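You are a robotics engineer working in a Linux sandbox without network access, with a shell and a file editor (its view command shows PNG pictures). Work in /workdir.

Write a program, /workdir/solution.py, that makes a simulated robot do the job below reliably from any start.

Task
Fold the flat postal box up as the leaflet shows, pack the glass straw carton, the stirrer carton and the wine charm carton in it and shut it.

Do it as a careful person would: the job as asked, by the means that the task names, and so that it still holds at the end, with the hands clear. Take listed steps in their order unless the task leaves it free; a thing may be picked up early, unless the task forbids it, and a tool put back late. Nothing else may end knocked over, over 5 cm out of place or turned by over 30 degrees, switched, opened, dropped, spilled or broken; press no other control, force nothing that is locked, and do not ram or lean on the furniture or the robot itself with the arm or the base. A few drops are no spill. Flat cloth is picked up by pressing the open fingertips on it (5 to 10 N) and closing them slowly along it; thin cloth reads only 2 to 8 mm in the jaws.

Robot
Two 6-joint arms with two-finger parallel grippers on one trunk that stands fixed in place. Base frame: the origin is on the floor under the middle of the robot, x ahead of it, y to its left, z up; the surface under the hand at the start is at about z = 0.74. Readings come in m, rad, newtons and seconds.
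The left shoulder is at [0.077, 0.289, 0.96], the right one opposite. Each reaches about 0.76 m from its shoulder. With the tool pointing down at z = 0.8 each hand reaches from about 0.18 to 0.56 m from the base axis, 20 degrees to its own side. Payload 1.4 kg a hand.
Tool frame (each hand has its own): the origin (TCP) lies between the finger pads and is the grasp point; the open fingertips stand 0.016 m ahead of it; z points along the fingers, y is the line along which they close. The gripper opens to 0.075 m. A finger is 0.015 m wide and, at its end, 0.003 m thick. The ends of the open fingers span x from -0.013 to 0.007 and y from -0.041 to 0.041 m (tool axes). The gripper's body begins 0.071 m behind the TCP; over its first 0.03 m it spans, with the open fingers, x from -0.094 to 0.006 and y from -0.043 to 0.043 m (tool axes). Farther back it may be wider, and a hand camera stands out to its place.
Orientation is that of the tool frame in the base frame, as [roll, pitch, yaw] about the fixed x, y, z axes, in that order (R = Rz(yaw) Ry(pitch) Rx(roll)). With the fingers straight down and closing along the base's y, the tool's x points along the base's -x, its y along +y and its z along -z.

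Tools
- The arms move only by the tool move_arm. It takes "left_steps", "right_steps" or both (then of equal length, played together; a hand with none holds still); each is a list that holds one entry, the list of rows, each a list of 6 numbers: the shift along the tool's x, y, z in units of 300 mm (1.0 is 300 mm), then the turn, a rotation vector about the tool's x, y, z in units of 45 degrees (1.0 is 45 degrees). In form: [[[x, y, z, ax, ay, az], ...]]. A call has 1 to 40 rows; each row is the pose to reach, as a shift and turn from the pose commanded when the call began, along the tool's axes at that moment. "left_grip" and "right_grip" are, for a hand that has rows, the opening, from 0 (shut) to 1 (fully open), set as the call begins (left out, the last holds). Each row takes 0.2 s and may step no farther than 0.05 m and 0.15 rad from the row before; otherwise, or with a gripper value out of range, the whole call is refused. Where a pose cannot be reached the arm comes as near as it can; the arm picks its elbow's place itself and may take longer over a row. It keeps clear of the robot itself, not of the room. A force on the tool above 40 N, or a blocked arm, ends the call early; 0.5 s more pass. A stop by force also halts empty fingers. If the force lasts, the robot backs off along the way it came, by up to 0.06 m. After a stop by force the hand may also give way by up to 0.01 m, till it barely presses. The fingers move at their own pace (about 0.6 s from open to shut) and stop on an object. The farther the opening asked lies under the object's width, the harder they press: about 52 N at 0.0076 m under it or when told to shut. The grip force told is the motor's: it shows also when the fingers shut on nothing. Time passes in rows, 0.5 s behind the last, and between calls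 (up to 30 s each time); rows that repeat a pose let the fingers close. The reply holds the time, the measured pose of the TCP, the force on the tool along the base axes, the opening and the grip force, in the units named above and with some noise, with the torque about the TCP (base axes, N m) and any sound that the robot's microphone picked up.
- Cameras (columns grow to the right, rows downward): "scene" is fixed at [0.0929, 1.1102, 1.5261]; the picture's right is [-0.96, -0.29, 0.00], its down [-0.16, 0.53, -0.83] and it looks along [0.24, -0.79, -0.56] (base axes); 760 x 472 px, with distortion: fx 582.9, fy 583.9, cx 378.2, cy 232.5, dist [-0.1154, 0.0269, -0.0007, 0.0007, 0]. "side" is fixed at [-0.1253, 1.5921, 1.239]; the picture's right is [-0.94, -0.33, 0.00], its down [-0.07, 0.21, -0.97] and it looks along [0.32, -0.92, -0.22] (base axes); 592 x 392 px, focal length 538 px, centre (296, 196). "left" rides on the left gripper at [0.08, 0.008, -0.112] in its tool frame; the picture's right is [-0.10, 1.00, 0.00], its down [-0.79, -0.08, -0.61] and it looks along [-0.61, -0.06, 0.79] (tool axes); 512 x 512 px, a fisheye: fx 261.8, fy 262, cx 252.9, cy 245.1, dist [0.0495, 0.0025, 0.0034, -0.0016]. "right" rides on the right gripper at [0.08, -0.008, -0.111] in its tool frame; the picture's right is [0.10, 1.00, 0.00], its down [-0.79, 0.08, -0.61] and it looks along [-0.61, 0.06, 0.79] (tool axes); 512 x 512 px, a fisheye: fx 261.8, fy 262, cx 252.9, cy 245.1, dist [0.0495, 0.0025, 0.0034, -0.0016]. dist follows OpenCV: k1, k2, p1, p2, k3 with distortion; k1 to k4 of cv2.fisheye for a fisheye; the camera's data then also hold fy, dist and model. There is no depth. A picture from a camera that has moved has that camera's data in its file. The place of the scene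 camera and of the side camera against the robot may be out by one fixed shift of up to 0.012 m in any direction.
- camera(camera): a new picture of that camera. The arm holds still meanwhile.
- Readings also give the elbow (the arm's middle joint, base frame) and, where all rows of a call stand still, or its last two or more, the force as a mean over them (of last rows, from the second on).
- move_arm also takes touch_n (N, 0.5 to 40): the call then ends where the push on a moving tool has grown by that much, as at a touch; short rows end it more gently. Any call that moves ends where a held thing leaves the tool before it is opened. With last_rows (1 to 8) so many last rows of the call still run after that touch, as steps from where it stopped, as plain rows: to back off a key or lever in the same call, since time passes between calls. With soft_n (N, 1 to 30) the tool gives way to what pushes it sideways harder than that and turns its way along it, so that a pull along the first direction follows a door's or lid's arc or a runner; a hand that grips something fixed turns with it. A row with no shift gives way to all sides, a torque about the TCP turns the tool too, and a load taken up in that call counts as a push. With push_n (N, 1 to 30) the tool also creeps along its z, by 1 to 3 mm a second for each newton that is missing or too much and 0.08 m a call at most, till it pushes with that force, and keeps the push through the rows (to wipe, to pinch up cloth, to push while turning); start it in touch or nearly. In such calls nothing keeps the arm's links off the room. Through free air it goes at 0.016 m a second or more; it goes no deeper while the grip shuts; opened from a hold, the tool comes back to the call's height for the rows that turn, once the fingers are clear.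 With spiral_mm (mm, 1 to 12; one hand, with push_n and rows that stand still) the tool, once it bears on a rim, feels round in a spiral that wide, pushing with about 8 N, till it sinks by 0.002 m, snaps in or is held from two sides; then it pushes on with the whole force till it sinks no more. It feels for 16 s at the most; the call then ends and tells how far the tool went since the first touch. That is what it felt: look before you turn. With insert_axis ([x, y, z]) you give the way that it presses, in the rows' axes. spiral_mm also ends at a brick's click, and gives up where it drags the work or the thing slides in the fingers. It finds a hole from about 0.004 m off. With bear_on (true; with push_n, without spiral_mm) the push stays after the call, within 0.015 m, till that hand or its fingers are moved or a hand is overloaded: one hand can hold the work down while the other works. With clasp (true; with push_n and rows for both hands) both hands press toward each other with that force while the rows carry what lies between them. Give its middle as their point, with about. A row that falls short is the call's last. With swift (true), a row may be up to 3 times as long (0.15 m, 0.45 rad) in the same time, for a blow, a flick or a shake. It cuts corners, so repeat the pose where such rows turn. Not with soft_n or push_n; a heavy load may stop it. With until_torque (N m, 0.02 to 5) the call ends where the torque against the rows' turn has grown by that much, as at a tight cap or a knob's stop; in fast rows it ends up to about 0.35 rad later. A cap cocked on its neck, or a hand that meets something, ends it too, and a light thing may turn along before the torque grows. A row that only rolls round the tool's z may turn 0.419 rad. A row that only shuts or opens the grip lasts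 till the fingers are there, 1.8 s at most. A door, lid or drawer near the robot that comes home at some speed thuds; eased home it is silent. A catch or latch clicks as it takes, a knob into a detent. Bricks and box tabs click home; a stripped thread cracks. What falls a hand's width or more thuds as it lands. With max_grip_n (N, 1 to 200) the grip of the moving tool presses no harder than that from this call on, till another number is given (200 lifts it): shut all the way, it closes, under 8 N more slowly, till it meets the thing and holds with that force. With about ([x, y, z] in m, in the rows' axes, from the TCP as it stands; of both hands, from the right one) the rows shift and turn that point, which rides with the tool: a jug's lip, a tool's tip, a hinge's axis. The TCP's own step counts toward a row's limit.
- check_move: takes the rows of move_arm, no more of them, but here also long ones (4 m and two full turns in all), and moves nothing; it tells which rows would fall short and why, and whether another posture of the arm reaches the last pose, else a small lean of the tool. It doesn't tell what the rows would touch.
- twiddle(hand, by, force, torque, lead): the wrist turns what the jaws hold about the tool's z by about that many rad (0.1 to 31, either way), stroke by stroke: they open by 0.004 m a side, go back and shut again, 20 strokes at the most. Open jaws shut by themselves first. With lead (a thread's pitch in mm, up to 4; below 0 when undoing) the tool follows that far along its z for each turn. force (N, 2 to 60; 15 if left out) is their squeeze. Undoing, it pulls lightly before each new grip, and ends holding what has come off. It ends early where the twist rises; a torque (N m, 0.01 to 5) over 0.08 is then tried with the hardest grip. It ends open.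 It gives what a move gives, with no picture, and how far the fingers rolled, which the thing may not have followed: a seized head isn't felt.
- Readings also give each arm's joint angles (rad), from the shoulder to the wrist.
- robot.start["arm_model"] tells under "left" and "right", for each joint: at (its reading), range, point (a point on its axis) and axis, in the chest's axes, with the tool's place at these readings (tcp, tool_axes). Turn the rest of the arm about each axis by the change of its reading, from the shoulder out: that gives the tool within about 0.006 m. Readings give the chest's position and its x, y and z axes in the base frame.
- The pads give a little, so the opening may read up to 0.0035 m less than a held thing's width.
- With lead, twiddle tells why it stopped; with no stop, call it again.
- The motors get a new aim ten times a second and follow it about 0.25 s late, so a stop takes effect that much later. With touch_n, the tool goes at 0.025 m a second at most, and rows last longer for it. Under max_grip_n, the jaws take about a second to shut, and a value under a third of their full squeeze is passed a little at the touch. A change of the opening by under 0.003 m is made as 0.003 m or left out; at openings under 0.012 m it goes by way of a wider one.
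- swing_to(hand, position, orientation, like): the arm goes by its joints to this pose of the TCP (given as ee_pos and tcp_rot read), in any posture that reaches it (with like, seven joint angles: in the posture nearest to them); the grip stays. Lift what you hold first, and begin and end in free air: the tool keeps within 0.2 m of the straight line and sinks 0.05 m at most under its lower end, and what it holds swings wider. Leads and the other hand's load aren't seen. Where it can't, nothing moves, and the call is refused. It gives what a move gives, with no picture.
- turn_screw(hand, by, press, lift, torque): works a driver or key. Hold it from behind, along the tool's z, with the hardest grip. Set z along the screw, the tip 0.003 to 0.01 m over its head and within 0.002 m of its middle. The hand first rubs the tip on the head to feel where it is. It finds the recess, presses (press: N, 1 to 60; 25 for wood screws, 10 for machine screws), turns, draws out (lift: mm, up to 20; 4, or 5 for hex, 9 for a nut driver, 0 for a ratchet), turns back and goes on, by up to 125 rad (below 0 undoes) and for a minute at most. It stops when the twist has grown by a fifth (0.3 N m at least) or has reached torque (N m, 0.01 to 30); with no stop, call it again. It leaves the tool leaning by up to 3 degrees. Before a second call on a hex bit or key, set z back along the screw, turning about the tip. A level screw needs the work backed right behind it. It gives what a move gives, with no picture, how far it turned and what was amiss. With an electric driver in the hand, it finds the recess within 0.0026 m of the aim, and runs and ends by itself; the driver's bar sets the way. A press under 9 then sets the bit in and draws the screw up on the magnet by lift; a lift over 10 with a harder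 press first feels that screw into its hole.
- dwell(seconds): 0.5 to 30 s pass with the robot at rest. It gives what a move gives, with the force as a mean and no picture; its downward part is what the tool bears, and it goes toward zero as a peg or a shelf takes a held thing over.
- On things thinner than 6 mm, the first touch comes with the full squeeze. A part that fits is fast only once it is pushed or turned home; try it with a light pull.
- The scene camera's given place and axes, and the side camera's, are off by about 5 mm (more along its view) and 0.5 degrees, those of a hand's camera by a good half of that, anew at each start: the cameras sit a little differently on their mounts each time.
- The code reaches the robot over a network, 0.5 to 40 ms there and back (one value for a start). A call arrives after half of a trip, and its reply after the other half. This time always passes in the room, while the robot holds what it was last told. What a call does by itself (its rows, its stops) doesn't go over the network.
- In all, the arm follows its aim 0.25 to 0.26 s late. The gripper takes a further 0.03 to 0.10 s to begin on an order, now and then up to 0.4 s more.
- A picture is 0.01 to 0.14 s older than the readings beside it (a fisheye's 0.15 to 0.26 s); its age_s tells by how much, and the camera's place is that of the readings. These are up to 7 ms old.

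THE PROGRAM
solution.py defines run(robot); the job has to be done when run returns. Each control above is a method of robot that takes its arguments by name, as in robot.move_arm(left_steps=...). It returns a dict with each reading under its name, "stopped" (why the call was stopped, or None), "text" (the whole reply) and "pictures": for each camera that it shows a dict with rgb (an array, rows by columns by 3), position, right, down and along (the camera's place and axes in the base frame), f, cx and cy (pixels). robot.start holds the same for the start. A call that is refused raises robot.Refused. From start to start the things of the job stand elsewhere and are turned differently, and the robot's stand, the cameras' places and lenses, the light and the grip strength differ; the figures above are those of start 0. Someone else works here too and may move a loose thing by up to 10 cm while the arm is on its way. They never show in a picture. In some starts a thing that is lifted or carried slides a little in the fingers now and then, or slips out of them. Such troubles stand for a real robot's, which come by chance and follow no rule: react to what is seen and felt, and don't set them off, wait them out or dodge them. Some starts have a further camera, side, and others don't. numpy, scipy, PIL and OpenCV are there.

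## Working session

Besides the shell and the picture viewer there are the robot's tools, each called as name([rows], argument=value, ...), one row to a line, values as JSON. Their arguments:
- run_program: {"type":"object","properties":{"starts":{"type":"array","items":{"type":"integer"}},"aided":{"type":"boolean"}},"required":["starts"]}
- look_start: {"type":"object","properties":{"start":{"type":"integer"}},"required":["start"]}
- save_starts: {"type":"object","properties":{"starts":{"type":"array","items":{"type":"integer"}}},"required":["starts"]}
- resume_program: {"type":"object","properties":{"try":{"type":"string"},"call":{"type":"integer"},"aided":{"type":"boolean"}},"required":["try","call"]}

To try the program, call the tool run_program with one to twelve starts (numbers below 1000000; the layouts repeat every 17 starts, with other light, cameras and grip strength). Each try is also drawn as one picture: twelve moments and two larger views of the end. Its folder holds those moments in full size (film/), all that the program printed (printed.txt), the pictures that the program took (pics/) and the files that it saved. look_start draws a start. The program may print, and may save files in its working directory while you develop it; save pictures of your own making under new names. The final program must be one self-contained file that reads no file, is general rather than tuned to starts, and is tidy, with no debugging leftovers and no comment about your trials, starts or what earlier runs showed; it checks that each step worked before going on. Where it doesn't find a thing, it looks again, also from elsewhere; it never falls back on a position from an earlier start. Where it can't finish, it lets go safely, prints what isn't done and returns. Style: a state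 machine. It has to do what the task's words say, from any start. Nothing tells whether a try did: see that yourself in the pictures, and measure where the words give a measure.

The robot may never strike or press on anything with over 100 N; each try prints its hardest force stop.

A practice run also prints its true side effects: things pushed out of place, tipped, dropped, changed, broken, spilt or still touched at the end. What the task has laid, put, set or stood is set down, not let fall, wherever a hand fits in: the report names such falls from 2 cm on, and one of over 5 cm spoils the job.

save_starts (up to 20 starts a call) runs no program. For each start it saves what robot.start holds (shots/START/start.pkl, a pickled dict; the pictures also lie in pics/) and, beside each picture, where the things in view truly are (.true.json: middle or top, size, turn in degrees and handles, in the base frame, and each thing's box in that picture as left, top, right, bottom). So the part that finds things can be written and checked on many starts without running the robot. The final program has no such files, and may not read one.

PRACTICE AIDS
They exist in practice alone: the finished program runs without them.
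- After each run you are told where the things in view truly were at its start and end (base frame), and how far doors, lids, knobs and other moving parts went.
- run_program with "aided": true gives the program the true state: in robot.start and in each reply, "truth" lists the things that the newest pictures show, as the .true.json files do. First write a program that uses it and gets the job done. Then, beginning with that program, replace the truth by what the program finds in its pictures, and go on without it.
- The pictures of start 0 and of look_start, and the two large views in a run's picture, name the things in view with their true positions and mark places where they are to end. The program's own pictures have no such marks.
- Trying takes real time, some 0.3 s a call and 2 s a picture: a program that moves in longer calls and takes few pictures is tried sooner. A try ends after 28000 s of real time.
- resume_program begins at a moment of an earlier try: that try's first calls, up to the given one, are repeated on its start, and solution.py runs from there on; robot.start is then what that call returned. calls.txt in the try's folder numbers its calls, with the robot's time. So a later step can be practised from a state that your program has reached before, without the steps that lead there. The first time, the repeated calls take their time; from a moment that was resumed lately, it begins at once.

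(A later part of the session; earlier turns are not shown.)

```bash
cd /workdir/src; cat g_steps.py e2_eyes.py
```

```text
# ======================================================================== the steps

# With the box at these places (x, y, heading), both arms reach its sides, its body, or its lid while that lies flat.
SIDES_HOME, BODY_HOME, LID_HOME = np.array([[0.41, 0.15, 30], [0.41, 0.17, 82], [0.52, 0.135, 160]])
RIM = 0.057


def _finger_skin():
    """Points on the shut fingers, from their tip."""
    points = []
    for z in np.r_[np.linspace(0.0145, -0.005, 20), np.linspace(-0.007, -0.055, 21)]:
        thickness = np.interp(-z, [-0.015, 0, 0.02, 0.04, 0.057], [0.003, 0.0048, 0.01, 0.017, 0.024])
        points += product((0.0065, np.interp(-z, [-0.015, 0.04], [-0.005, -0.05])), (thickness, -thickness), [z])
    return np.array(points) - TIP


FINGER_SKIN = _finger_skin()

# The middle of the free edge by which a panel is folded, its width, and how far aside a hand may take it.
FreeEdge = namedtuple('FreeEdge', 'spot width aside')
FREE_EDGES = {'side_l': FreeEdge((0, 0.1548), 0.0533, 0.05), 'side_r': FreeEdge((0, -0.1548), 0.0533, 0.05),
              'wing_l': FreeEdge((0.218, 0.142), 0.045, 0.018), 'wing_r': FreeEdge((0.218, -0.142), 0.045, 0.018),
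              'inner': FreeEdge((-0.188, 0), 0.0517, 0.02)}


def home_for(name):
    return SIDES_HOME if name in SIDES else LID_HOME if name in WINGS else BODY_HOME


def rest_after(fold):
    """The angle to which card springs back from a fold that was held for some seconds."""
    return 0.64 * max(fold - 11, 0)


def edge_height(name, angles):
    return apply(panel_pose(name, angles), [*FREE_EDGES[name].spot, 0])[2]


def edge_angle(name, angles):
    """How steeply the card rises to a panel's free edge."""
    if angles[name] > 45:
        return angles[name]
    return np.degrees(np.arcsin(np.clip(edge_height(name, angles) / FREE_EDGES[name].width, 0, 1)))


def lean(toward, tilt, roll):
    """Fingers down, then pointing by `tilt` toward an azimuth; `roll` turns the jaws."""
    return about(UP, toward) @ about(Y, -tilt) @ about(UP, roll) @ DOWN


def slope(tilt, side, roll):
    """Fingers down, then pointing by `side` to the left and by `tilt` toward the lid."""
    return about(Y, -tilt) @ about(X, side) @ about(UP, roll) @ DOWN


def lowest_corner(axes):
    """The x of the fingertip's corner that meets a level face first."""
    return 0.001 if abs(axes[2, 0]) < 0.05 else -0.005 if axes[2, 0] > 0 else 0.007


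def lying(angles):
    return [name for name, matrix in zip(PANELS, panel_poses(angles)) if matrix[2, 2] > 0.99]


# ---- a hand that holds the box down

def hold_stops(way, opening, later, angles):
    yield Stop('above', way.shifted(UP * 0.06), opening, angles)
    yield Stop('hold', way, opening, angles)
    yield Stop('alone', way.shifted(), opening, {**angles, **later})


def floor_holds(spots, force, later, angles):
    """Options to press the shut fingers on flat card, at spots that are given with their merit."""
    leans = [(0, 0, roll) for roll in range(0, 360, 60)] + list(product(range(0, 360, 45), (18, 35), range(0, 360, 90)))
    touch = lying(angles)
    return [Option(merit - tilt / 200, touch,
                   partial(hold_stops, Way([*spot, 0.001], lean(toward, tilt, roll), -UP * force), 0, later))
            for spot, merit in spots for toward, tilt, roll in leans]


def rim_holds(force, later, places=(-0.06, 0, 0.06), azimuths=(-90, -45, 0, 45, 90), tilts=(20, 35, 48)):
    """Options to press the shut fingers on the top of the front wall."""
    return [Option(-tilt / 200 - abs(y) * 3, FRONT_WALL + EARS[:2],
                   partial(hold_stops, Way([-0.0725, y, RIM], lean(toward, tilt, roll), -UP * force), 0, later))
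            for y, toward, tilt, roll in product(places, azimuths, tilts, range(0, 360, 45))]


# ---- raising a flat panel by its edge, between the open jaws of one hand

class JawLift(namedtuple('JawLift', 'name along flip side')):
    """One fingertip presses the blank inside of the crease; the other one grips the panel's edge and rises."""

    def way(self, inside, roll, opening, press=0, lift=0, pull=0):
        crease, outward, _, axis = hinge(self.name, {})
        crease = crease + axis * (([*FREE_EDGES[self.name].spot, 0] - crease) @ axis + self.along)
        across = outward * np.cos(np.radians(roll)) + UP * np.sin(np.radians(roll))
        up = cross(axis, across)
        fingers = about(across, self.side) @ -up
        axes = frame(fingers, cross(across * self.flip, fingers))
        at = np.array([lowest_corner(axes), -self.flip * opening / 2, TIP[2]])
        force = up * lift - UP * press - outward * pull
        return Way(crease - outward * inside + UP * CARD / 2, axes, force, at, cross(across * opening, up * lift))

    def rows(self, inside, rest):
        """The panel's angle, the hand's roll, the opening and the outer finger's lift, as the hand rolls."""
        width, first = FREE_EDGES[self.name].width, np.radians(-2.4)
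        height = width * np.sin(np.radians(rest) - first) - inside * np.sin(first)
        for roll in first + np.radians([0, 2, 4.5, 7, 10, 13.5, 17, 21]):
            slant = np.arcsin(min((height + inside * np.sin(roll)) / width, 0.94))
            angle = np.degrees(roll + slant)
            opening = width * np.cos(slant) + inside * np.cos(roll) + CARD / 2 * np.sin(slant)
            lift = 0.19 / width * min((angle - rest) / 13, 1) * np.cos(slant)
            yield angle, np.degrees(roll), opening, lift * (1 if rest < 2 else np.interp(slant, [0.1, 0.5], [0.7, 0]))

    def inside(self, opening, rest):
        return opening - FREE_EDGES[self.name].width * np.cos(np.radians(rest))

    def stops(self, angles):
        inside = self.inside(0.069, edge_angle(self.name, angles))
        yield Stop('hover', self.way(inside, -2.4, WIDE).shifted(UP * 0.06), WIDE, angles)
        yield Stop('work', self.way(inside, -2.4, WIDE, 24), WIDE, angles)
        yield Stop('work', self.way(inside, 20, 0.06, 24), 0.06, {**angles, self.name: 50})


def edge_lifting(name, angles):
    touch, aside = with_children(name) + lying(angles), FREE_EDGES[name].aside * 0.6
    lifts = [JawLift(name, *rest) for rest in product((0, -aside, aside), (1, -1), (0, -12, 12, -25, 25))]
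    options = [Option(-abs(lift.side) / 100 - abs(lift.along) * 6, touch, lift.stops, lift) for lift in lifts]
    return Step(Choices(options, angles, presses=True), home=home_for(name))


# ---- pushing a panel round with the shut fingers

def against(name, angles, spot, axes, force):
    """The shut fingers touch the outer face of a panel, with their tip behind that spot of the blank."""
    matrix, number, skin = panel_pose(name, angles), NUMBER[name], FINGER_SKIN @ axes.T
    local = skin @ matrix[:3, :3] + [*spot, 0]
    over = ((local >= PANEL_LOW[number]) & (local <= PANEL_HIGH[number]))[:, :2].all(1)
    tip = apply(matrix, [*spot, -local[over, 2].max()])
    tip[2] = max(tip[2], -skin[:, 2].min())
    return Way(tip, axes, matrix[:3, 2] * force)


def behind(name, angles, spot, axes, force, depth=0.014):
    """The shut fingers touch a rising panel from outside, with their tip `depth` below that spot of its edge."""
    _, outward, normal, _ = hinge(name, angles)
    away, skin = hinge(name, {}).outward, FINGER_SKIN @ axes.T
    if outward @ away < 0:
        return against(name, angles, spot - away[:2] * depth, axes, force)
    edge = apply(panel_pose(name, angles), [*spot, 0])
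    height = max(edge[2] - depth, 0) - skin[:, 2].min()
    below = edge[2] - height - skin[:, 2]
    offsets = np.where(below >= 0, -below * (outward @ away) / max(outward[2], 0.05) - skin @ away, -1)
    contact = skin[offsets.argmax()]
    inward = 0 if name == 'lid' else np.interp(outward[2], [0.35, 0.8], [5, 0])
    return Way(edge + away * offsets.max() + UP * (height - edge[2]) + contact, axes,
               normal * force - outward * inward, TIP + contact @ axes)


def push_stops(name, spot, axes, stages, angles):
    """Get behind a panel's free edge and push it through the stages: (phase, angles, force)."""
    rest, away = sum(angles[key] for key in stages[0][1]), hinge(name, {}).outward
    first = behind(name, angles, spot, axes, 0)
    under = (apply(panel_pose(name, angles), [*spot, 0]) - apply(first.tool, TIP)) @ away
    back = away * (under + 0.014) if rest < 90 else -hinge(name, angles).normal * 0.015
    yield Stop('hover', first.shifted(back + UP * 0.05), 0, angles)
    yield Stop('near', first.shifted(back), 0, angles)
    yield Stop('work', first.pushing(first.force * 0.8), 0, angles)
    for phase, stage, force in stages:
        more, state = sum(stage.values()) - rest, {**angles, **stage}
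        if more > 5:
            yield Stop(phase, behind(name, state, spot, axes, force * min(more / 14, 1)), 0, state)


def pushing_leans(inward, gap):
    """Axes, with their merit, in which the fingertips get under an edge that stands `gap` above the table."""
    gap = np.clip(gap, 0.008, 0.016)
    for turn, tilt, roll in product((0, -30, 30, -60, 60), (8, 20, 32, 42), range(0, 360, 45)):
        axes = lean(azimuth(inward) + turn, tilt, roll)
        skin = FINGER_SKIN @ axes.T
        height, reach = skin[:, 2] - skin[:, 2].min(), skin @ inward
        bite = reach[height < gap - 0.005].max() - reach[(height > gap - 0.001) & (height < gap + 0.008)].max()
        if bite > 0.0005:
            yield axes, min(bite, 0.004) * 100 - abs(turn) / 250 - 0.4


def sweeping(name, angles):
    """Fold a side or a wing far over, so that it springs back to a right angle."""
    edge, (_, outward, _, axis) = FREE_EDGES[name], hinge(name, {})
    rising = (20, 30, 42, 55, 68, 82, 96, 110, 124, 136)
    if name in SIDES:
        stages = [('work', {name: angle}, 3.8) for angle in rising] + [('bear', {name: 143}, 11), ('bear', {name: 149}, 20)]
        spots = [((x, outward[1] * y), 3 * y - 1.5 * abs(x)) for x in (-0.11, -0.05, 0, 0.05, 0.11) for y in (-0.04, -0.01, 0.02)]
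    else:
        stages = [('work', {name: angle}, 4.5) for angle in rising + (148, 158, 166)]
        spots = [((0.218 + x, -outward[1] * y), -3 * y) for x in (-0.06, -0.03, 0, 0.03) for y in (0, 0.02, 0.045)]
    options = [Option(merit - 0.1 * abs(k), with_children(name) + ['lid'],
                      partial(push_stops, name, edge.spot + axis[:2] * edge.aside * k, axes, stages))
               for axes, merit in pushing_leans(-outward, edge_height(name, angles)) for k in (0, -1, 1)]
    holds = floor_holds(spots, 16, stages[-1][1], angles)
    return Step(Choices(options, angles), Choices(holds, angles, presses=True), home_for(name))


# ---- rolling the front wall over the ears

# The front wall's angle as it rises, and by how much its top and the inner wall give meanwhile.
FRONT_RISE = [(12, 4, 3), (22, 8, 7), (32, 10, 9), (44, 10, 9), (56, 9, 8), (68, 8, 7), (80, 8, 7), (90, 12, 10)]
# The inner fingertip's place from the front crease, the tool's tilt, the opening, the angles of the
# wall's top and of the inner wall, and the push of the outer finger on the front wall.
FRONT_ROLL = [(0.024, 0.091, 22, 0.066, 28, 12, 0), (0.036, 0.08, 22, 0.066, 47, 12, 0),
              (0.043, 0.068, 22, 0.066, 66, 12, 0), (0.046, 0.056, 22, 0.06, 80, 14, 0),
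              (0.0455, 0.046, 17, 0.051, 86, 22, 3), (0.0435, 0.035, 11, 0.047, 88, 36, 7),
              (0.041, 0.023, 5, 0.043, 90, 46, 9), (0.0385, 0.012, 0, 0.04, 90, 52, 9)]
ROLLED = {'front': 90, 'top': 85, 'inner': 95}


def roll_stops(y, side, roll, angles):
    stages = [('work', {'front': front, 'top': angles['top'] + top, 'inner': angles['inner'] + inner}, 3.2)
              for front, top, inner in FRONT_RISE]
    yield from push_stops('inner', np.array([-0.188, y]), slope(26, side, roll), stages, angles)
    for x, z, tilt, opening, top, inner, push in FRONT_ROLL:
        axes, state = slope(tilt, side, roll), {**angles, 'front': 90, 'top': top, 'inner': inner}
        across = Y * np.sign(axes[0, 1]) * opening
        force, torque = hinge('inner', state).normal * 6.5 + X * push, cross(-axes @ across, X * push)
        yield Stop('roll', Way(PANELS['front'].crease + [x, y, z], axes, force, TIP + across / 2, torque), opening, state)


def rolling(angles):
    """Push the front wall up with the shut fingers, then roll the inner wall over it between the opened jaws."""
    touch = FRONT_WALL + EARS[:2] + ('floor',)
    options = [Option(-abs(y) * 6 - abs(side) / 100, touch, partial(roll_stops, y, side, roll))
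               for y, side, roll in product((0, -0.025, 0.025), (0, -15, 15, -30, 30), (90, -90))]
    spots = [((x, y), 0.1 - 3 * abs(y) - 3 * x) for x in (0.03, 0.055) for y in (-0.05, -0.025, 0, 0.025, 0.05)]
    holds = floor_holds(spots, 15, {'front': 90, 'top': 45, 'inner': 45}, angles)
    return Step(Choices(options, angles), Choices(holds, angles, presses=True), BODY_HOME)


def latching(hand, way, angles):
    """While that hand holds the front wall shut on this way, the other one presses the wall's top."""
    staying = Option(0, list(PANELS), partial(hold_stops, way, 0.012, {}))
    presses = rim_holds(26, {}, (-0.075, -0.05, 0.05, 0.075), range(0, 360, 45), (5, 20, 35))
    return Step(Choices([staying], angles), Choices(presses, angles, presses=True), hands=[hand])


# ---- turning a panel that is held by its faces

def pinch(name, angles, spot, slant, flip):
    """The jaws hold a spot of a panel; the fingers point at its crease, turned by `slant` in its plane."""
    _, outward, normal, _ = hinge(name, angles)
    fingers = about(normal, slant) @ -outward
    point = apply(panel_pose(name, angles), [*spot, CARD / 2])
    return Way(point, frame(fingers, cross(normal * flip, fingers)), at=NOTHING)


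def pinch_stops(first, turning, last, opening, angles):
    """Take a panel at `first`, turn it through the pairs (way, angles) and let it go at the pair `last`."""
    yield Stop('hover', first.withdrawn(0.045), opening, angles)
    yield Stop('near', first, opening, angles)
    for way, state in turning:
        yield Stop('work', way, CARD, state)
    yield Stop('ease', last[0], 0.024, last[1])
    yield Stop('leave', last[0].withdrawn(0.042), 0.024, last[1])


def bend_stops(name, spot, slant, flip, lag, fold, rest, along, angles):
    """Bend a panel to the angle `fold` and let it go at `rest`; the jaws meet it turned ahead by `lag`."""
    def held(angle, force=NOTHING):
        state = {**angles, **along, name: angle}
        return pinch(name, state, spot, slant, flip).pushing(force), state

    start = angles[name] + lag
    first = Way(pinch(name, angles, spot, slant, flip).point, held(start)[0].axes, at=NOTHING)
    turning = [held(angle, -UP * (0 if name == 'flap' else 2)) for angle in np.linspace(start, fold, 8)]
    return pinch_stops(first, turning, held(rest), 0.04 if name == 'flap' else 0.032, angles)


def side_bending(name, angles):
    """One hand bends a side; the table bears the blank against it."""
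    lags = [lag for lag in (0, 15, 25, 35) if lag == 0 or angles[name] + lag < 70]
    y = hinge(name, {}).outward[1] * 0.146
    options = [Option((fold - 110) / 60 - abs(slant) / 100 - lag / 60 - abs(x) * 4, [name, 'floor'],
                      partial(bend_stops, name, (x, y), slant, flip, lag, fold, rest_after(fold), {}))
               for x, slant, flip, lag, fold in product((0, -0.04, 0.04), (0, -20, 20, -40, 40), (1, -1), lags, (110, 94))]
    return Step(Choices(options, angles), home=SIDES_HOME)


def ear_bending(name, angles):
    """Take an ear from above and turn it about its upright crease, in two goes where the wrist cannot turn so far."""
    side, options = PANELS[name].parent, []
    along, across = hinge(name, {}).outward[0], hinge(side, {}).outward[1]
    folds = (161, 115) if angles[name] < 40 else (161,)
    for reach, slant, flip, lag, fold in product((0.044, 0.05), (0, -15, 15, -28, 28, -40, 40), (1, -1), (0, 18), folds):
        grip = (along * (0.0732 + reach), across * 0.149), along * across * (90 + slant), flip
        fingers = apply(pinch(name, {side: 90, name: fold}, *grip).tool, FINGER_SKIN + TIP)
        if np.abs(fingers[fingers[:, 2] < RIM, 1]).max() < 0.0965:
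            options.append(Option((fold - 161) / 80 - abs(slant) / 100 - (reach - 0.044) * 10 - lag / 100, (name, side),
                                  partial(bend_stops, name, *grip, lag, fold, rest_after(fold), {side: 90.5})))
    spots = [((x, y), -abs(x) - abs(y)) for x in (-0.165, -0.105, -0.05, 0, 0.05, 0.105, 0.17) for y in (-0.065, 0, 0.065)
             if ('inner' if x < -0.08 else 'lid' if x > 0.08 else 'floor') in lying(angles)]
    holds = floor_holds(spots, 12, {name: 130}, angles)
    return Step(Choices(options, angles), Choices(holds, angles, presses=True), BODY_HOME)


def flap_bending(angles):
    options = [Option(-abs(slant) / 200 - lag / 60 - abs(y) * 2, ['flap'],
                      partial(bend_stops, 'flap', (0.305, y), slant, flip, lag, 137, rest_after(137), {}))
               for y, slant, flip, lag in product((0, -0.045, 0.045), (0, -20, 20, -40, 40), (1, -1), (0, 15, 30))]
    return Step(Choices(options, angles), Choices(rim_holds(10, {}), angles, presses=True), BODY_HOME)


def raise_stops(wing, flip, first_slant, last_slant, top, angles):
    across = hinge(wing, {}).outward[1]

    def held(back, lid, slant, push):
        state = {**angles, 'back': back, 'lid': lid}
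        _, outward, normal, _ = hinge('back', state)
        way = pinch(wing, state, (0.196, across * 0.128), across * slant, flip)
        return way if push is None else way.pushing(normal * push + outward * 1.5), state

    turning = [held(angles['back'] + (top - angles['back']) * share, max(angles['lid'] * (1 - share), min(50 * share, 7)),
                    first_slant + (last_slant - first_slant) * share, min(20 * share, 3)) for share in np.linspace(0, 1, 8)]
    last = held(top * 0.62, 0, (first_slant + last_slant) / 2, None)
    return pinch_stops(turning[0][0].shifted(), turning, last, 0.03, angles)


def back_raising(angles):
    """Take the lid loosely by a wing and stand the back wall up."""
    options = [Option((top - 86) / 30 - abs(first - last) / 100, WINGS, partial(raise_stops, wing, flip, first, last, top))
               for wing, flip, top, first, last in product(WINGS, (1, -1), (86, 76), (0, -25), (-10, -25, -40, -55))]
    spots = [((x, y), -3 * abs(y)) for x in (-0.03, 0) for y in (-0.05, 0, 0.05)]
    holds = floor_holds(spots, 12, {'back': 86, 'lid': 7}, angles)
    return Step(Choices(options, angles), Choices(holds, angles, presses=True), BODY_HOME)


# ---- sliding the box, packing it and shutting it

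def take_stops(way, opening, distance, angles):
    yield Stop('hover', way.withdrawn(distance), opening, angles)
    yield Stop('near', way, opening, angles)


def side_grips(angles):
    """The choices for taking the box by a side that stands."""
    options = [Option(-abs(x) * 3 - abs(slant) / 100, [name], partial(take_stops, way, 0.034, 0.05), name)
               for name, x, slant, flip in product(SIDES, (0, -0.03, 0.03), (0, -25, 25), (1, -1)) if angles[name] > 45
               for way in [pinch(name, angles, (x, hinge(name, {}).outward[1] * 0.138), slant, flip)]]
    return Choices(options, angles) if options else None


def carton_grips(carton):
    """Ways to hold a carton across its width, in its own frame, each with its merit."""
    length = carton.size[0]
    for x, tilt, roll in product((0, -0.2 * length, 0.2 * length), (0, -12, 12, -24, 24, -34, 34), (0, 180)):
        axes = slope(tilt, 0, roll)
        yield Way([x, 0, 0.003], axes, at=np.array([lowest_corner(axes), 0, TIP[2]])), -abs(tilt) / 100 - abs(x) * 15


def upright_stops(way, opening, height, angles):
    yield Stop('hover', way.shifted(UP * height), opening, angles)
    yield Stop('near', way.shifted(UP * height / 2), opening, angles)
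    yield Stop('work', way, opening, angles)


def picking(carton, grips, scene):
    relative, opening = inverse(scene.box) @ carton.pose, min(carton.size[1] + 0.024, WIDE)
    options = [Option(merit, (THINGS, 'floor'), partial(upright_stops, way.within(relative), opening, 0.08), way)
               for way, merit in grips]
    return Step(Choices(options, scene.angles))


def placing(hand, carton, grips, slots, angles):
    options = [Option(merit, ['floor'],
                      partial(upright_stops, way.within(pose([*slot, CARD], about(UP, turn))), carton.size[1] + 0.004, 0.08), way)
               for (way, merit), slot, turn in product(grips, slots, (0, 180))]
    return Step(Choices(options, angles), home=BODY_HOME, hands=[hand])


SHUTTING = ([('work', {'back': back, 'lid': lid}, 2)
             for back, lid in ((44, 5), (55, 7), (66, 9), (78, 11), (87, 15), (88, 26), (88, 36), (88, 44))]
            + [('tuck', {'back': 88, 'lid': 50 + 6 * k}, 2 + 0.8 * k) for k in range(6)]
            + [('alone', {'back': 89, 'lid': 85}, 6), ('alone', {'back': 90, 'lid': 89}, 6)])


def shutting(angles):
    """One hand pushes the lid over; the fingers of the other stand on the front wall and lead the flap in."""
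    options = [Option(merit - abs(y) * 2, ('lid', 'flap'), partial(push_stops, 'lid', np.array([0.262, y]), axes, SHUTTING))
               for axes, merit in pushing_leans(-X, 0.016) for y in (0, -0.03, 0.03)]
    guides = []
    for y, side, roll in product((0, -0.03, 0.03), (0, -15, 15), (90, 270)):
        axes = slope(21, side, roll)
        way = Way([-0.0738, y, 0.0555], axes, -UP * 14, np.array([lowest_corner(axes), -np.sign(axes[0, 1]) * 0.0055, TIP[2]]))
        guides.append(Option(-abs(side) / 100 - abs(y) * 2, FRONT_WALL + EARS[:2] + ('flap',),
                             partial(hold_stops, way, 0.005, {'back': 88, 'lid': 65, 'flap': 105})))
    return Step(Choices(options, angles), Choices(guides, angles, presses=True), BODY_HOME, in_line=12)


# ======================================================================== looking

class Eyes:
    """Takes the hand cameras to where they see what is in question, and hands their pictures to the scene."""

    def __init__(self, hands, scene):
        self.hands, self.scene = hands, scene

    def look(self, camera):
        return self.scene.see(camera, self.hands.call('camera', camera=camera)['pictures'][camera])

    def viewpoints(self, hand, target):
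        """Ways in which the hand points at the target from free air, with their joints and a rating of their room."""
        scene, leans = self.scene, product(range(0, 360, 30), (8, 24, 40), range(0, 360, 45))
        ways = [Way(target, lean(*angles)).withdrawn(distance) for angles in leans for distance in (0.13, 0.19)]
        joints, margins = solve_arm(hand, np.array([way.tool for way in ways]))
        numbers = np.flatnonzero(margins > 0.15)
        balls = arm_balls(hand, joints[numbers], WIDE)
        gaps = np.minimum(panel_gaps(balls, scene.box @ panel_poses(scene.angles)).min(1), scene.room.gaps(balls))
        gaps = np.minimum((gaps - RADII).min(1), apart(balls, self.hands[OTHER[hand]].balls) - 0.02)
        numbers = numbers[gaps > 0.03]
        return [ways[number] for number in numbers], joints[numbers]

    def view(self, hand, target):
        """Look at the target from a slant, without a long way for the arm."""
        ways, joints = self.viewpoints(hand, target)
        if ways:
            slants = [norm(unit(apply(way.tool, LENS) - target)[:2]) for way in ways]
            scores = np.minimum(slants, 0.65) * 3 - norm(joints - self.hands[hand].joints) * 0.5
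            self.hands.travel(hand, ways[scores.argmax()], WIDE)
            self.hands.wait(0.5)
            self.look(hand)

    def inspect(self, names):
        """See how these panels stand."""
        middles = [apply(panel_pose(name, self.scene.angles), [*PANELS[name].outline.mean(0), 0]) for name in names]
        target = apply(self.scene.box, np.mean(middles, 0))
        for hand in sorted(SIDE, key=lambda hand: norm(self.hands[hand].point - target)):
            self.view(hand, target)

    def confirm(self, hand):
        """Look from where the hand stands, to be sure that the box is still where the plan has it."""
        before = place_of(self.scene.box)
        self.hands.wait(0.5)
        self.look(hand)
        if effort(before, place_of(self.scene.box)) > 0.02:
            raise Trouble('the box has been moved')

    def survey(self):
        for hand in SIDE:
            self.hands.park(hand)
            self.look(hand)

    def confirm_carton(self, hand, carton):
        self.hands.wait(0.5)
        self.look(hand)

    def inspect_carton(self, carton):
        self.inspect(['floor'])
```

```bash
cd /workdir/src; cat h_job.py stub.py truth.py aid.py off.py
```

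```text
# ======================================================================== the job

class Job:
    """The state machine. Each state checks what is seen, does one step if need be, and names the next state."""

    def __init__(self, robot):
        self.scene = Scene(robot.start)
        self.hands = Hands(robot, self.scene)
        self.eyes = Eyes(self.hands, self.scene)
        self.tries = Counter()

    @property
    def angles(self):
        return self.scene.angles

    # ---- the states

    def survey(self):
        self.eyes.survey()
        return self.fold_sides

    def fold_sides(self):
        if max(self.angles[name] for name in SIDES) < 45:
            self.make_handle()
            return self.fold_sides
        for name in sorted(SIDES, key=self.angles.get):
            if self.angles[name] < 17:
                self.lift_edge(name)
            elif self.angles[name] < 84:
                self.sweep(name)
            else:
                continue
            return self.fold_sides
        return self.fold_ears

    def fold_ears(self):
        for name in EARS:
            if self.angles[name] < 88:
                self.bend(name, partial(ear_bending, name))
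                return self.fold_ears
        return self.fold_front

    def fold_front(self):
        if self.angles['top'] + self.angles['inner'] > 165:
            return self.fold_wings
        if edge_angle('inner', self.angles) < 17:
            self.lift_edge('inner')
        else:
            self.roll_front()
        return self.fold_front

    def fold_wings(self):
        for name in WINGS:
            if self.angles[name] < 17:
                self.lift_edge(name)
            elif self.angles[name] < 90:
                self.sweep(name)
            else:
                continue
            return self.fold_wings
        return self.fold_back

    def fold_back(self):
        if self.angles['back'] > 25:
            return self.fold_flap
        self.raise_back()
        return self.fold_back

    def fold_flap(self):
        if self.angles['flap'] > 75:
            return self.pack
        self.bend('flap', flap_bending)
        return self.fold_flap

    def pack(self):
        for carton in self.scene.cartons:
            if not self.scene.holds(carton):
                self.pack_carton(carton)
                return self.pack
        return self.shut

    def shut(self):
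        if self.angles['back'] + self.angles['lid'] > 173:
            return self.finish
        self.shut_lid()
        return self.shut

    def finish(self):
        for hand in SIDE:
            self.hands.park(hand)

    def run(self):
        state = self.survey
        while state:
            state = state()

    # ---- what all steps share

    def count(self, what, most):
        self.tries[what] += 1
        if self.tries[what] > most:
            raise Trouble(f'{what} did not work')

    def prepare(self, make_step):
        """Plan a step; slide the box to a better place first if it cannot be done well where the box lies."""
        for slides_left in (3, 2, 1, 0):
            step = make_step(self.angles)
            plan = step.plan(self.scene.box, self.scene.room)
            worth = plan.score - 4 * effort(step.home, place_of(self.scene.box)) if plan else -np.inf
            if worth > 0.7 or not slides_left or max(self.angles[name] for name in SIDES) < 45:
                break
            places = better_place(step, self.scene, worth + 0.4)
            if places is None:
                break
            self.slide(places)
        if not plan:
            raise Trouble('the arms do not reach the box')
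        return plan

    def hover(self, stance):
        """Go to the first stop of a stance and look from there; returns its path for what was seen."""
        first = next(iter(stance.path(self.scene).values()))[0]
        self.hands.travel(stance.hand, first.way, first.opening)
        self.eyes.confirm(stance.hand)
        return stance.path(self.scene)

    def engage(self, plan):
        """Set the holding hand on the box, if there is one, and bring the working one over its work."""
        if plan.holder:
            self.hands.park(plan.worker.hand)
            self.hands.press(plan.holder.hand, self.hover(plan.holder)['hold'][0].way)
        else:
            self.hands.park(OTHER[plan.worker.hand])
        return plan.worker.hand, self.hover(plan.worker)

    def release(self, plan, expected):
        """Take the holding hand off, and see to what angles the panels have sprung back."""
        if plan.holder:
            self.hands.lift(plan.holder.hand)
        self.scene.expect(expected)
        self.eyes.inspect(list(expected))

    def take(self, hand, path, force=200):
        self.hands.move({hand: ways_of(path['near'])}, step=0.012)
        self.hands.grip(hand, 0, force)
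        if not 0.0008 < self.hands[hand].opening < 0.005:
            raise Trouble('the jaws missed the card')

    def let_go(self, hand, path):
        self.hands.move({hand: ways_of(path['ease'])}, step=0.012)
        self.hands.grip(hand, path['ease'][0].opening)
        self.hands.move({hand: ways_of(path['leave'])}, step=0.015)

    # ---- the steps

    def slide(self, places):
        self.count('sliding the box', 30)
        stance, places = best_slide(side_grips(self.angles), places, self.scene)
        hand, path = self.engage(Plan(0, stance, None))
        self.take(hand, path)
        grip = path['near'][0].way.within(inverse(self.scene.box))
        ways = [grip.within(box) for box in on_table(places)]
        self.hands.move({hand: [way.shifted(UP * 0.003) for way in ways[1:]] + ways[-1:]}, step=0.015, turn=0.08)
        self.scene.put(places[-1])
        self.hands.grip(hand, path['near'][0].opening)
        self.hands.move({hand: [ways[-1].withdrawn(0.05)]})
        self.eyes.inspect([stance.option.detail])

    def make_handle(self):
        """Stand one side up where the blank lies, so that the box can be taken by it."""
        def ease(name):
            steps = edge_lifting(name, self.angles), side_bending(name, {**self.angles, name: 26})
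            plans = [step.plan(self.scene.box, self.scene.room) for step in steps]
            return sum(plan.score if plan else -5 for plan in plans) + self.angles[name] / 5

        name = max(SIDES, key=ease)
        if self.angles[name] < 24:
            self.lift_edge(name)
        else:
            self.bend(name, partial(side_bending, name))

    def lift_edge(self, name):
        self.count(f'lifting {name}', 10)
        plan = self.prepare(partial(edge_lifting, name))
        hands, (hand, _) = self.hands, self.engage(plan)
        lift, rest = plan.worker.option.detail, edge_angle(name, self.angles)

        def way(*arguments, **more):
            return lift.way(inside, *arguments, **more).within(self.scene.box)

        inside = lift.inside(0.069, rest)
        above = [way(-2.4, WIDE).shifted(UP * height) for height in (0.012, 0.005, 0.001)]
        hands.move({hand: above + [way(-2.4, WIDE, 2, -1), way(-2.4, WIDE, 14, -2)]})
        hands.grip(hand, 0, 5)
        if hands[hand].opening > 0.05:
            inside = lift.inside(hands[hand].opening, rest)
            for count, (angle, roll, opening, up) in enumerate(lift.rows(inside, rest)):
                pull = np.interp(angle, [25, 50], [6, 1.8])
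                hands.move({hand: [way(roll, opening, 24 * plan.worker.share, up, pull)]}, {hand: 0},
                           max_grip_n=11 + 0.4 * (count % 2))
                if hands[hand].opening < opening - 0.012:
                    hands.grip(hand, 0.9 * WIDE)
                    break
            else:
                hands.wait(3)
        else:
            angle, roll = rest, -2.4
        hands.move({hand: [way(roll, WIDE, 3)]}, {hand: WIDE}, max_grip_n=200)
        hands.move({hand: [way(roll, WIDE), way(roll / 2, WIDE).shifted(UP * 0.06)]})
        gain = max(rest_after(angle) - rest, 0)
        names = ('top', 'inner') if name == 'inner' else (name,)
        self.release(plan, {name: self.angles[name] + gain / len(names) for name in names})

    def sweep(self, name):
        self.count(f'folding {name}', 4)
        plan = self.prepare(partial(sweeping, name))
        hands, (hand, path) = self.hands, self.engage(plan)
        hands.move({hand: ways_of(path['near'], path['work'][:1])}, step=0.008)
        if not hands.push_round(hand, path['work'], name):
            hands.lift(hand)
        else:
            if path['bear']:
                self.bear_down(hand, name, ways_of(path['bear']))
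            else:
                hands.wait(6)
            back = [stop.way.shifted() for stop in path['work'][-2::-1] if stop.angles[name] > 90 - 10 * (name in WINGS)]
            hands.move({hand: back + [back[-1].shifted(UP * 0.06)]})
        self.release(plan, {name: 95})

    def bear_down(self, hand, name, ways):
        """Keep a side folded over for a while, with the force that keeps the fingertip on the last way."""
        crease, outward, _, _ = hinge(name, {})

        def angle(point):
            lever = apply(inverse(self.scene.box), point) - crease
            return azimuth([lever @ outward, lever[2]]) % 360

        share, end = 0.9, self.hands.time + 11
        self.hands.move({hand: ways[:1]}, step=0.008)
        while self.hands.time < end:
            self.hands.move({hand: [ways[-1].pushing(ways[-1].force * share)]})
            share = np.clip(share + 0.04 * (angle(ways[-1].point) + 3 - angle(self.hands[hand].point)), 0.3, 1.25)

    def bend(self, name, make_step):
        self.count(f'bending {name}', 4)
        plan = self.prepare(make_step)
        hand, path = self.engage(plan)
        self.take(hand, path)
        self.hands.move({hand: ways_of(path['work'])}, step=0.012, turn=0.08)
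        self.hands.wait(8)
        self.let_go(hand, path)
        self.release(plan, {name: path['leave'][0].angles[name]})

    def roll_front(self):
        self.count('rolling the front wall', 3)
        plan = self.prepare(rolling)
        hands, (hand, path) = self.hands, self.engage(plan)
        for way in ways_of(path['near'], path['work']):
            hands.move({hand: [way]}, step=0.008)
        hands.follow(hand, path['roll'], lambda stop: (0 if stop.way.torque.any() else 0.025, 0.008, 0.025), 0.005)
        self.latch_front(plan, path['roll'][-1].way.within(inverse(self.scene.box)))

    def latch_front(self, plan, last):
        """Shut the jaws on the front wall and the inner wall, and press the wall's top till its tabs click home."""
        hands, hand, other = self.hands, plan.worker.hand, plan.holder.hand

        def astride(opening):
            at = TIP - Y * np.sign(last.axes[0, 1]) * opening / 2
            return Way([-0.0781, last.point[1], 0.003], last.axes, -UP * 5, at)

        hands.move({hand: [astride(0.04).within(self.scene.box)]}, step=0.005)
        hands.lift(other, 0.015)
        for opening in (0.03, 0.02, 0.012):
            hands.move({hand: [astride(opening).within(self.scene.box)]}, {hand: opening}, step=0.005)
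        along = self.scene.box[:3, 0]
        self.scene.put(place_of(self.scene.box) + along * ((hands[hand].point - hands[hand].way.point) @ along - 0.001))
        self.scene.expect(ROLLED)
        pressing = latching(hand, hands[hand].way.within(inverse(self.scene.box)), self.angles).plan(self.scene.box, self.scene.room)
        if not pressing:
            raise Trouble('no hand reaches the top of the front wall')
        way = pressing.holder.path(self.scene)['hold'][0].way
        hands.travel(other, way.shifted(UP * 0.025))
        hands.press(other, way)
        hands.grip(hand, 0)
        hands.grip(hand, 0.045)
        hands.lift(other, 0.03)
        hands.park(other)
        hands.lift(hand, 0.08)
        self.release(plan._replace(holder=None), {**ROLLED, 'side_l': 89, 'side_r': 89, 'ear_lf': 90, 'ear_rf': 90})

    def raise_back(self):
        self.count('raising the back wall', 3)
        plan = self.prepare(back_raising)
        hand, path = self.engage(plan)
        self.take(hand, path, 12)
        if self.hands.push_round(hand, path['work'], 'back', step=0.015, keep=0.8, most=4):
            self.hands.wait(6)
        self.let_go(hand, path)
        self.release(plan, {'back': 38, 'lid': 0})

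    def pack_carton(self, carton):
        self.count(f'packing the {carton.name}', 5)
        scene, hands = self.scene, self.hands
        choices = picking(carton, carton_grips(carton), scene).work
        fits = {hand: choices.fits(hand, scene.box, scene.room, 30) for hand in SIDE}
        ratings = {hand: rating(fit.merits, fit.rooms) for hand, fit in fits.items()}
        hand = max(SIDE, key=lambda hand: ratings[hand].max(initial=-np.inf))
        grips = [(choices.options[number].detail, score - 1) for number, score in zip(fits[hand].numbers, ratings[hand])]
        if not grips:
            raise Trouble(f'no hand reaches the {carton.name}')
        plan = self.prepare(partial(placing, hand, carton, grips, scene.slots_for(carton)))
        grip = plan.worker.option.detail
        hands.park(OTHER[hand])
        hands.travel(hand, grip.within(carton.pose).shifted(UP * 0.08), min(carton.size[1] + 0.024, WIDE))
        self.eyes.confirm_carton(hand, carton)
        way = grip.within(carton.pose)
        hands.move({hand: [way.shifted(UP * 0.03), way.shifted(UP * 0.012)]})
        hands.move({hand: [way]}, step=0.004)
        hands.grip(hand, 0, 20)
        if abs(hands[hand].opening - carton.size[1]) > 0.005:
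            raise Trouble(f'the jaws missed the {carton.name}')
        scene.pick_up(carton, grip)
        hands.move({hand: [way.shifted(UP * 0.01), way.shifted(UP * 0.08)]}, step=0.015)
        path = plan.worker.path(scene)
        hands.travel(hand, path['hover'][0].way)
        self.eyes.confirm(hand)
        path = plan.worker.path(scene)
        way = path['work'][0].way
        hands.move({hand: ways_of(path['hover'], path['near']) + [way.shifted(UP * 0.008)]}, step=0.012)
        hands.move({hand: [way, way.pushing(-UP * 3)]}, step=0.004)
        scene.put_down(way)
        hands.grip(hand, carton.size[1] + 0.005)
        hands.move({hand: [way.shifted(UP * 0.03), way.shifted(UP * 0.08)]}, step=0.012)
        self.eyes.inspect_carton(carton)

    def shut_lid(self):
        self.count('shutting the lid', 3)
        plan = self.prepare(shutting)
        hands, guide = self.hands, plan.holder.hand
        hands.grip(guide, 0.022)
        hand, path = self.engage(plan)
        hands.move({hand: ways_of(path['near'], path['work'][:1])}, step=0.008)
        hands.follow(hand, path['work'][1:], lambda stop: (0.012, 0.01, 0.012), 0.01)
        hands.follow(hand, path['tuck'], lambda stop: (0.012, 0.01, 0.025))
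        way, away = hands[guide].way, -self.scene.box[:3, 0]
        shifts = NOTHING, UP * 0.004, UP * 0.01 + away * 0.02, UP * 0.04 + away * 0.06
        hands.move({guide: [way.shifted(shift) for shift in shifts]}, step=0.01)
        hands.follow(hand, path['alone'], lambda stop: (0.012, 0.01, 0.025))
        hands.move({hand: [path['alone'][-1].way.pushing(-UP * 9)]})
        hands.wait(5)
        hands.lift(hand, 0.1)
        self.release(plan._replace(holder=None), {'back': 88, 'lid': 92, 'flap': 88})


def run(robot):
    Job(robot).run()
LENS=np.array([0.08,0,-0.112])
class Carton:
    def __init__(s,name,size): s.name,s.size,s.pose=name,np.array(size),None
Load=namedtuple('Load','carton grip balls')
class Scene:
    def __init__(s,start):
        s.arms={h:Arm(h,start) for h in SIDE}; s.carried=None; s.angles={n:0. for n in HINGES}; s.box=np.eye(4)
        s.cartons=[Carton('glass straw carton',(0.125,0.04,0.019)),Carton('stirrer carton',(0.115,0.034,0.018)),Carton('wine charm carton',(0.075,0.045,0.02))]
    def expect(s,angles): EVENTS.append(('expect',dict(angles))); s.angles.update(angles)
    def put(s,place): EVENTS.append(('put',place)); s.box=on_table(place)
    def holds(s,c): return (np.abs(apply(inverse(s.box),c.pose[:3,3]))<[0.07,0.1,0.03]).all()
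    def slots_for(s,c): return [[(0.007,0)],[(0.003,-0.05)],[(0.003,0.054)]][s.cartons.index(c)]
    def pick_up(s,c,grip): s.carried=Load(c,grip,apply(inverse(grip.tool),[[x*c.size[0],y*c.size[1],0.01] for x in (-0.4,0,0.4) for y in (-0.3,0.3)]))
    def put_down(s,way): s.carried.carton.pose=way.tool@inverse(s.carried.grip.tool); s.carried=None
    def see(s,camera,picture):
        record(s,camera,picture); s.cheat()
    def cheat(s):
        T=SPY.seen; s.box=on_table(true_place(T)); s.angles.update(true_angles(SPY.now))
        for c in s.cartons:
            if c.name in T and 'size' in T[c.name]: c.pose=pose(np.array(T[c.name]['centre'])-UP*c.size[2]/2,about(UP,T[c.name]['yaw']))
        s.room=true_room(T,[c.name for c in s.cartons if s.holds(c) or s.carried and s.carried.carton is c])
# ---- development only: the true state
LONG={'front wall':'front','wall top':'top','inner wall':'inner','left side':'side_l','right side':'side_r','left front ear':'ear_lf','right front ear':'ear_rf','left back ear':'ear_lb','right back ear':'ear_rb','back wall':'back','lid':'lid','left lid wing':'wing_l','right lid wing':'wing_r','lid flap':'flap'}
def true_angles(T): return {LONG[n[16:]]:t['now'] for n,t in T.items() if 'now' in t and n[16:] in LONG}
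def true_place(T):
    b=T['flat postal box']; P=[(0,0)];Q=[b['centre'][:2]]
    for n,p in {'left side':(0,0.1015),'right side':(0,-0.1015),'front wall':(-0.0766,0),'back wall':(0.0766,0)}.items():
        if 'flat postal box '+n in T: P.append(p);Q.append(T['flat postal box '+n]['pivot'][:2])
    P=np.array(P)@[1,1j];Q=np.array(Q)@[1,1j]; a=np.radians(b['yaw']+90)
    if len(P)>3: a=np.angle(((Q-Q.mean())*np.conj(P-P.mean())).sum())
    c=Q.mean()-np.exp(1j*a)*P.mean()
    return np.array([c.real,c.imag,np.degrees(a)])
def true_room(T,skip=()):
    cells=Room.cells(); taken=np.zeros(Room.SHAPE,bool); T=dict(T)
    if 'white order tray' not in T and 'stirrer carton' in T:
        C=[t for n,t in T.items() if 'carton' in n and 'size' in t]; T['white order tray']=dict(centre=np.mean([t['centre'] for t in C],0)-UP*0.007,yaw=C[0]['yaw'],size=[0.18,0.24,0.012])
    for n,t in T.items():
        if ('carton' in n and 'size' in t or 'tray' in n) and n not in skip:
            taken|=(np.abs((cells-t['centre'])@about(UP,t['yaw']))<np.array(t['size'])/2+0.003).all(-1)
    return Room(taken,[0,0.22])
# ---- development only
import pickle,time,glob,traceback
np.set_printoptions(precision=3,suppress=True,linewidth=200)
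LOG=open('log.txt','w'); EVENTS=[]; SNAPS={}
def log(*a): print(*a,file=LOG,flush=True)
def short(angles,names=None): return ' '.join(f'{n}={a:.0f}' for n,a in angles.items() if (n in names if names else abs(a)>0.6))
class Spy:
    def __init__(s,robot): s.robot,s.start,s.Refused=robot,robot.start,robot.Refused; s.calls=0; s.seen={}; s.rec=[]; s.note(robot.start,'start',{})
    def note(s,r,name,a):
        s.last=r; s.now={t['name']:t for t in r.get('truth') or []}; s.seen.update(s.now)
        if name!='start':
            A=JOB.scene.arms; s.rec.append(dict(call=s.calls,name=name,time=r['time'],angles=true_angles(s.now),place=true_place(s.now) if 'flat postal box' in s.now else None,box=JOB.scene.box,
              ways={h:vars(A[h].way) for h in SIDE},r={k:v for k,v in r.items() if k not in('pictures','truth','text')}))
        for k in r:
            if k=='heard' or 'reach' in k or 'leant' in k or k=='stopped' and r[k]: log(f'   [{s.calls}] {k[:22]}: {str(r[k])[:110]}')
    def __getattr__(s,name):
        def call(**a):
            s.calls+=1; r=getattr(s.robot,name)(**a); s.note(r,name,a); return r
        return call
def record(scene,camera,picture):
    p=dict(picture); p['rgb']=cv2.imencode('.png',np.ascontiguousarray(p['rgb'][...,::-1]))[1]
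    EVENTS.append(('see',camera,p,dict(call=SPY.calls,truth=dict(SPY.now),seen=dict(SPY.seen),arms={h:{k:v for k,v in vars(a).items() if k!='way'} for h,a in scene.arms.items()},carried=bool(scene.carried))))
def plain(o):
    if isinstance(o,(Arm,Way,Room,Scene,Carton)): return ('@',type(o).__name__,plain(vars(o))) if not isinstance(o,Room) else ('@','Room',{'distances':o.distances.astype(np.float16),'edge':o.edge})
    if type(o) is dict: return {k:plain(v) for k,v in o.items()}
    if type(o) is list: return [plain(v) for v in o]
    return o
def revive(o):
    if type(o) is tuple and len(o)==3 and isinstance(o[0],str) and o[0]=='@':
        x=object.__new__(globals()[o[1]]); vars(x).update(revive(o[2]))
        if o[1]=='Room': x.distances=x.distances.astype(float)
        return x
    if type(o) is dict: return {k:revive(v) for k,v in o.items()}
    if type(o) is list: return [revive(v) for v in o]
    return o
def spy_on(cls,name,before=None,after=None):
    f=getattr(cls,name)
    def g(self,*a,**k):
        if before: before(self,*a,**k)
        r=f(self,*a,**k)
        if after: after(self,r,*a,**k)
        return r
    g.__name__=name; setattr(cls,name,g)
def planned(job,plan,make):
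    R=job.scene.box[:3,:3]; z=lambda st:next(iter(st.path(job.scene).values()))[0].way.axes[:,2]@R
    log(f'  plan {plan.score:.2f} {plan.worker.hand} z{np.round(z(plan.worker),1)} share {plan.worker.share:.1f}',f'hold {np.round(apply(inverse(job.scene.box),plan.holder.path(job.scene)["hold"][0].way.point)[:2],2)} {plan.holder.share:.1f}' if plan.holder else '','at',place_of(job.scene.box))
def peak(first,names):
    return ' '.join(f"{n}^{max([k['angles'][n] for k in SPY.rec if k['call']>first and n in k['angles']],default=-1):.0f}" for n in names)
MARK=[0]
def counted(job,what,most): MARK[0]=SPY.calls; log(f'[{SPY.calls}] t={job.hands.time:.0f} cpu={time.process_time():.0f} {what}')
def released(job,r,plan,expected): log('  ->',peak(MARK[0],expected),'| true',short(true_angles(SPY.seen),expected),'| seen',short(job.angles,expected))
spy_on(Job,'prepare',after=planned); spy_on(Job,'count',counted); spy_on(Job,'release',after=released)
spy_on(Job,'slide',after=lambda job,r,places:log('  slid toward',places[-1],'now',place_of(job.scene.box)))
spy_on(Hands,'push_round',after=lambda h,r,*a,**k:r or log('  slipped',SPY.calls))
STATES=['survey','fold_sides','fold_ears','fold_front','fold_wings','fold_back','fold_flap','pack','shut','finish']
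class Enough(BaseException): pass
def snap(name):
    def before(job):
        if SPY.calls not in SNAPS: SNAPS[SPY.calls]=dict(state=name,scene=plain(job.scene),tries=dict(job.tries),seen=dict(SPY.seen))
        if name==globals().get('UNTIL'): raise Enough
    return before
for _n in STATES: spy_on(Job,_n,snap(_n))
def run(robot):
    global SPY,JOB
    SPY=Spy(robot); JOB=job=Job(SPY); state=None
    try:
        if 'RESUME' in globals():
            k=pickle.load(open(glob.glob(f'/workdir/runs/{RESUME[0]:03d}_*/snaps.pkl')[0],'rb'))[RESUME[1]]; SPY.calls=RESUME[1]; SPY.seen={**k['seen'],**SPY.seen}
            arms=job.scene.arms; old=revive(k['scene']); arms.update(old.arms); vars(job.scene).update(vars(old)); job.scene.arms=arms; job.survey=getattr(job,k['state'])
        elif hasattr(job.scene,'cheat'):
            p=robot.start['left_ee_pos'][0]; st=min({'0':0.3169,'13':0.2718,'9':0.2532}.items(),key=lambda kv:abs(kv[1]-p))[0]; job.scene.cheat()
            for h,a in job.scene.arms.items(): a.faults=np.array(CAL[st,h]); a.forget_aim()
        experiment(job) if 'experiment' in globals() else job.run()
    except Enough: log('enough')
    except Exception: log(traceback.format_exc()[-900:])
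    finally:
        log(f'end [{SPY.calls}] t={job.hands.time:.0f} cpu={time.process_time():.0f}',short(true_angles(SPY.seen)))
        for n,o in dict(events=EVENTS,snaps=SNAPS,rec=SPY.rec).items(): pickle.dump(o,open(n+'.pkl','wb'))
import pickle,time,sys,glob,json
for f in ('a_geometry','b_arm','c_box','d_room','e_motion','f_planner','g_steps'): exec(open(f'/workdir/src/{f}.py').read())
exec(open('/workdir/src/truth.py').read())
np.set_printoptions(precision=3,suppress=True,linewidth=170)
def start(s):
    d=pickle.load(open(f'/workdir/shots/{s}/start.pkl','rb')); T={}
    for f in glob.glob(f'/workdir/shots/{s}/pics/*.true.json'):
        for t in json.load(open(f))['things']: T[t['name']]=t
    return d,T
FLAT={n:0. for n in HINGES}
def brief(plan):
    if not plan: return 'None'
    return f'{plan.score:.2f}{plan.worker.hand[0]}({plan.worker.option.merit:.2f}/{plan.worker.share:.1f}'+(f';{plan.holder.option.merit:.2f}/{plan.holder.share:.1f})' if plan.holder else ')')
```

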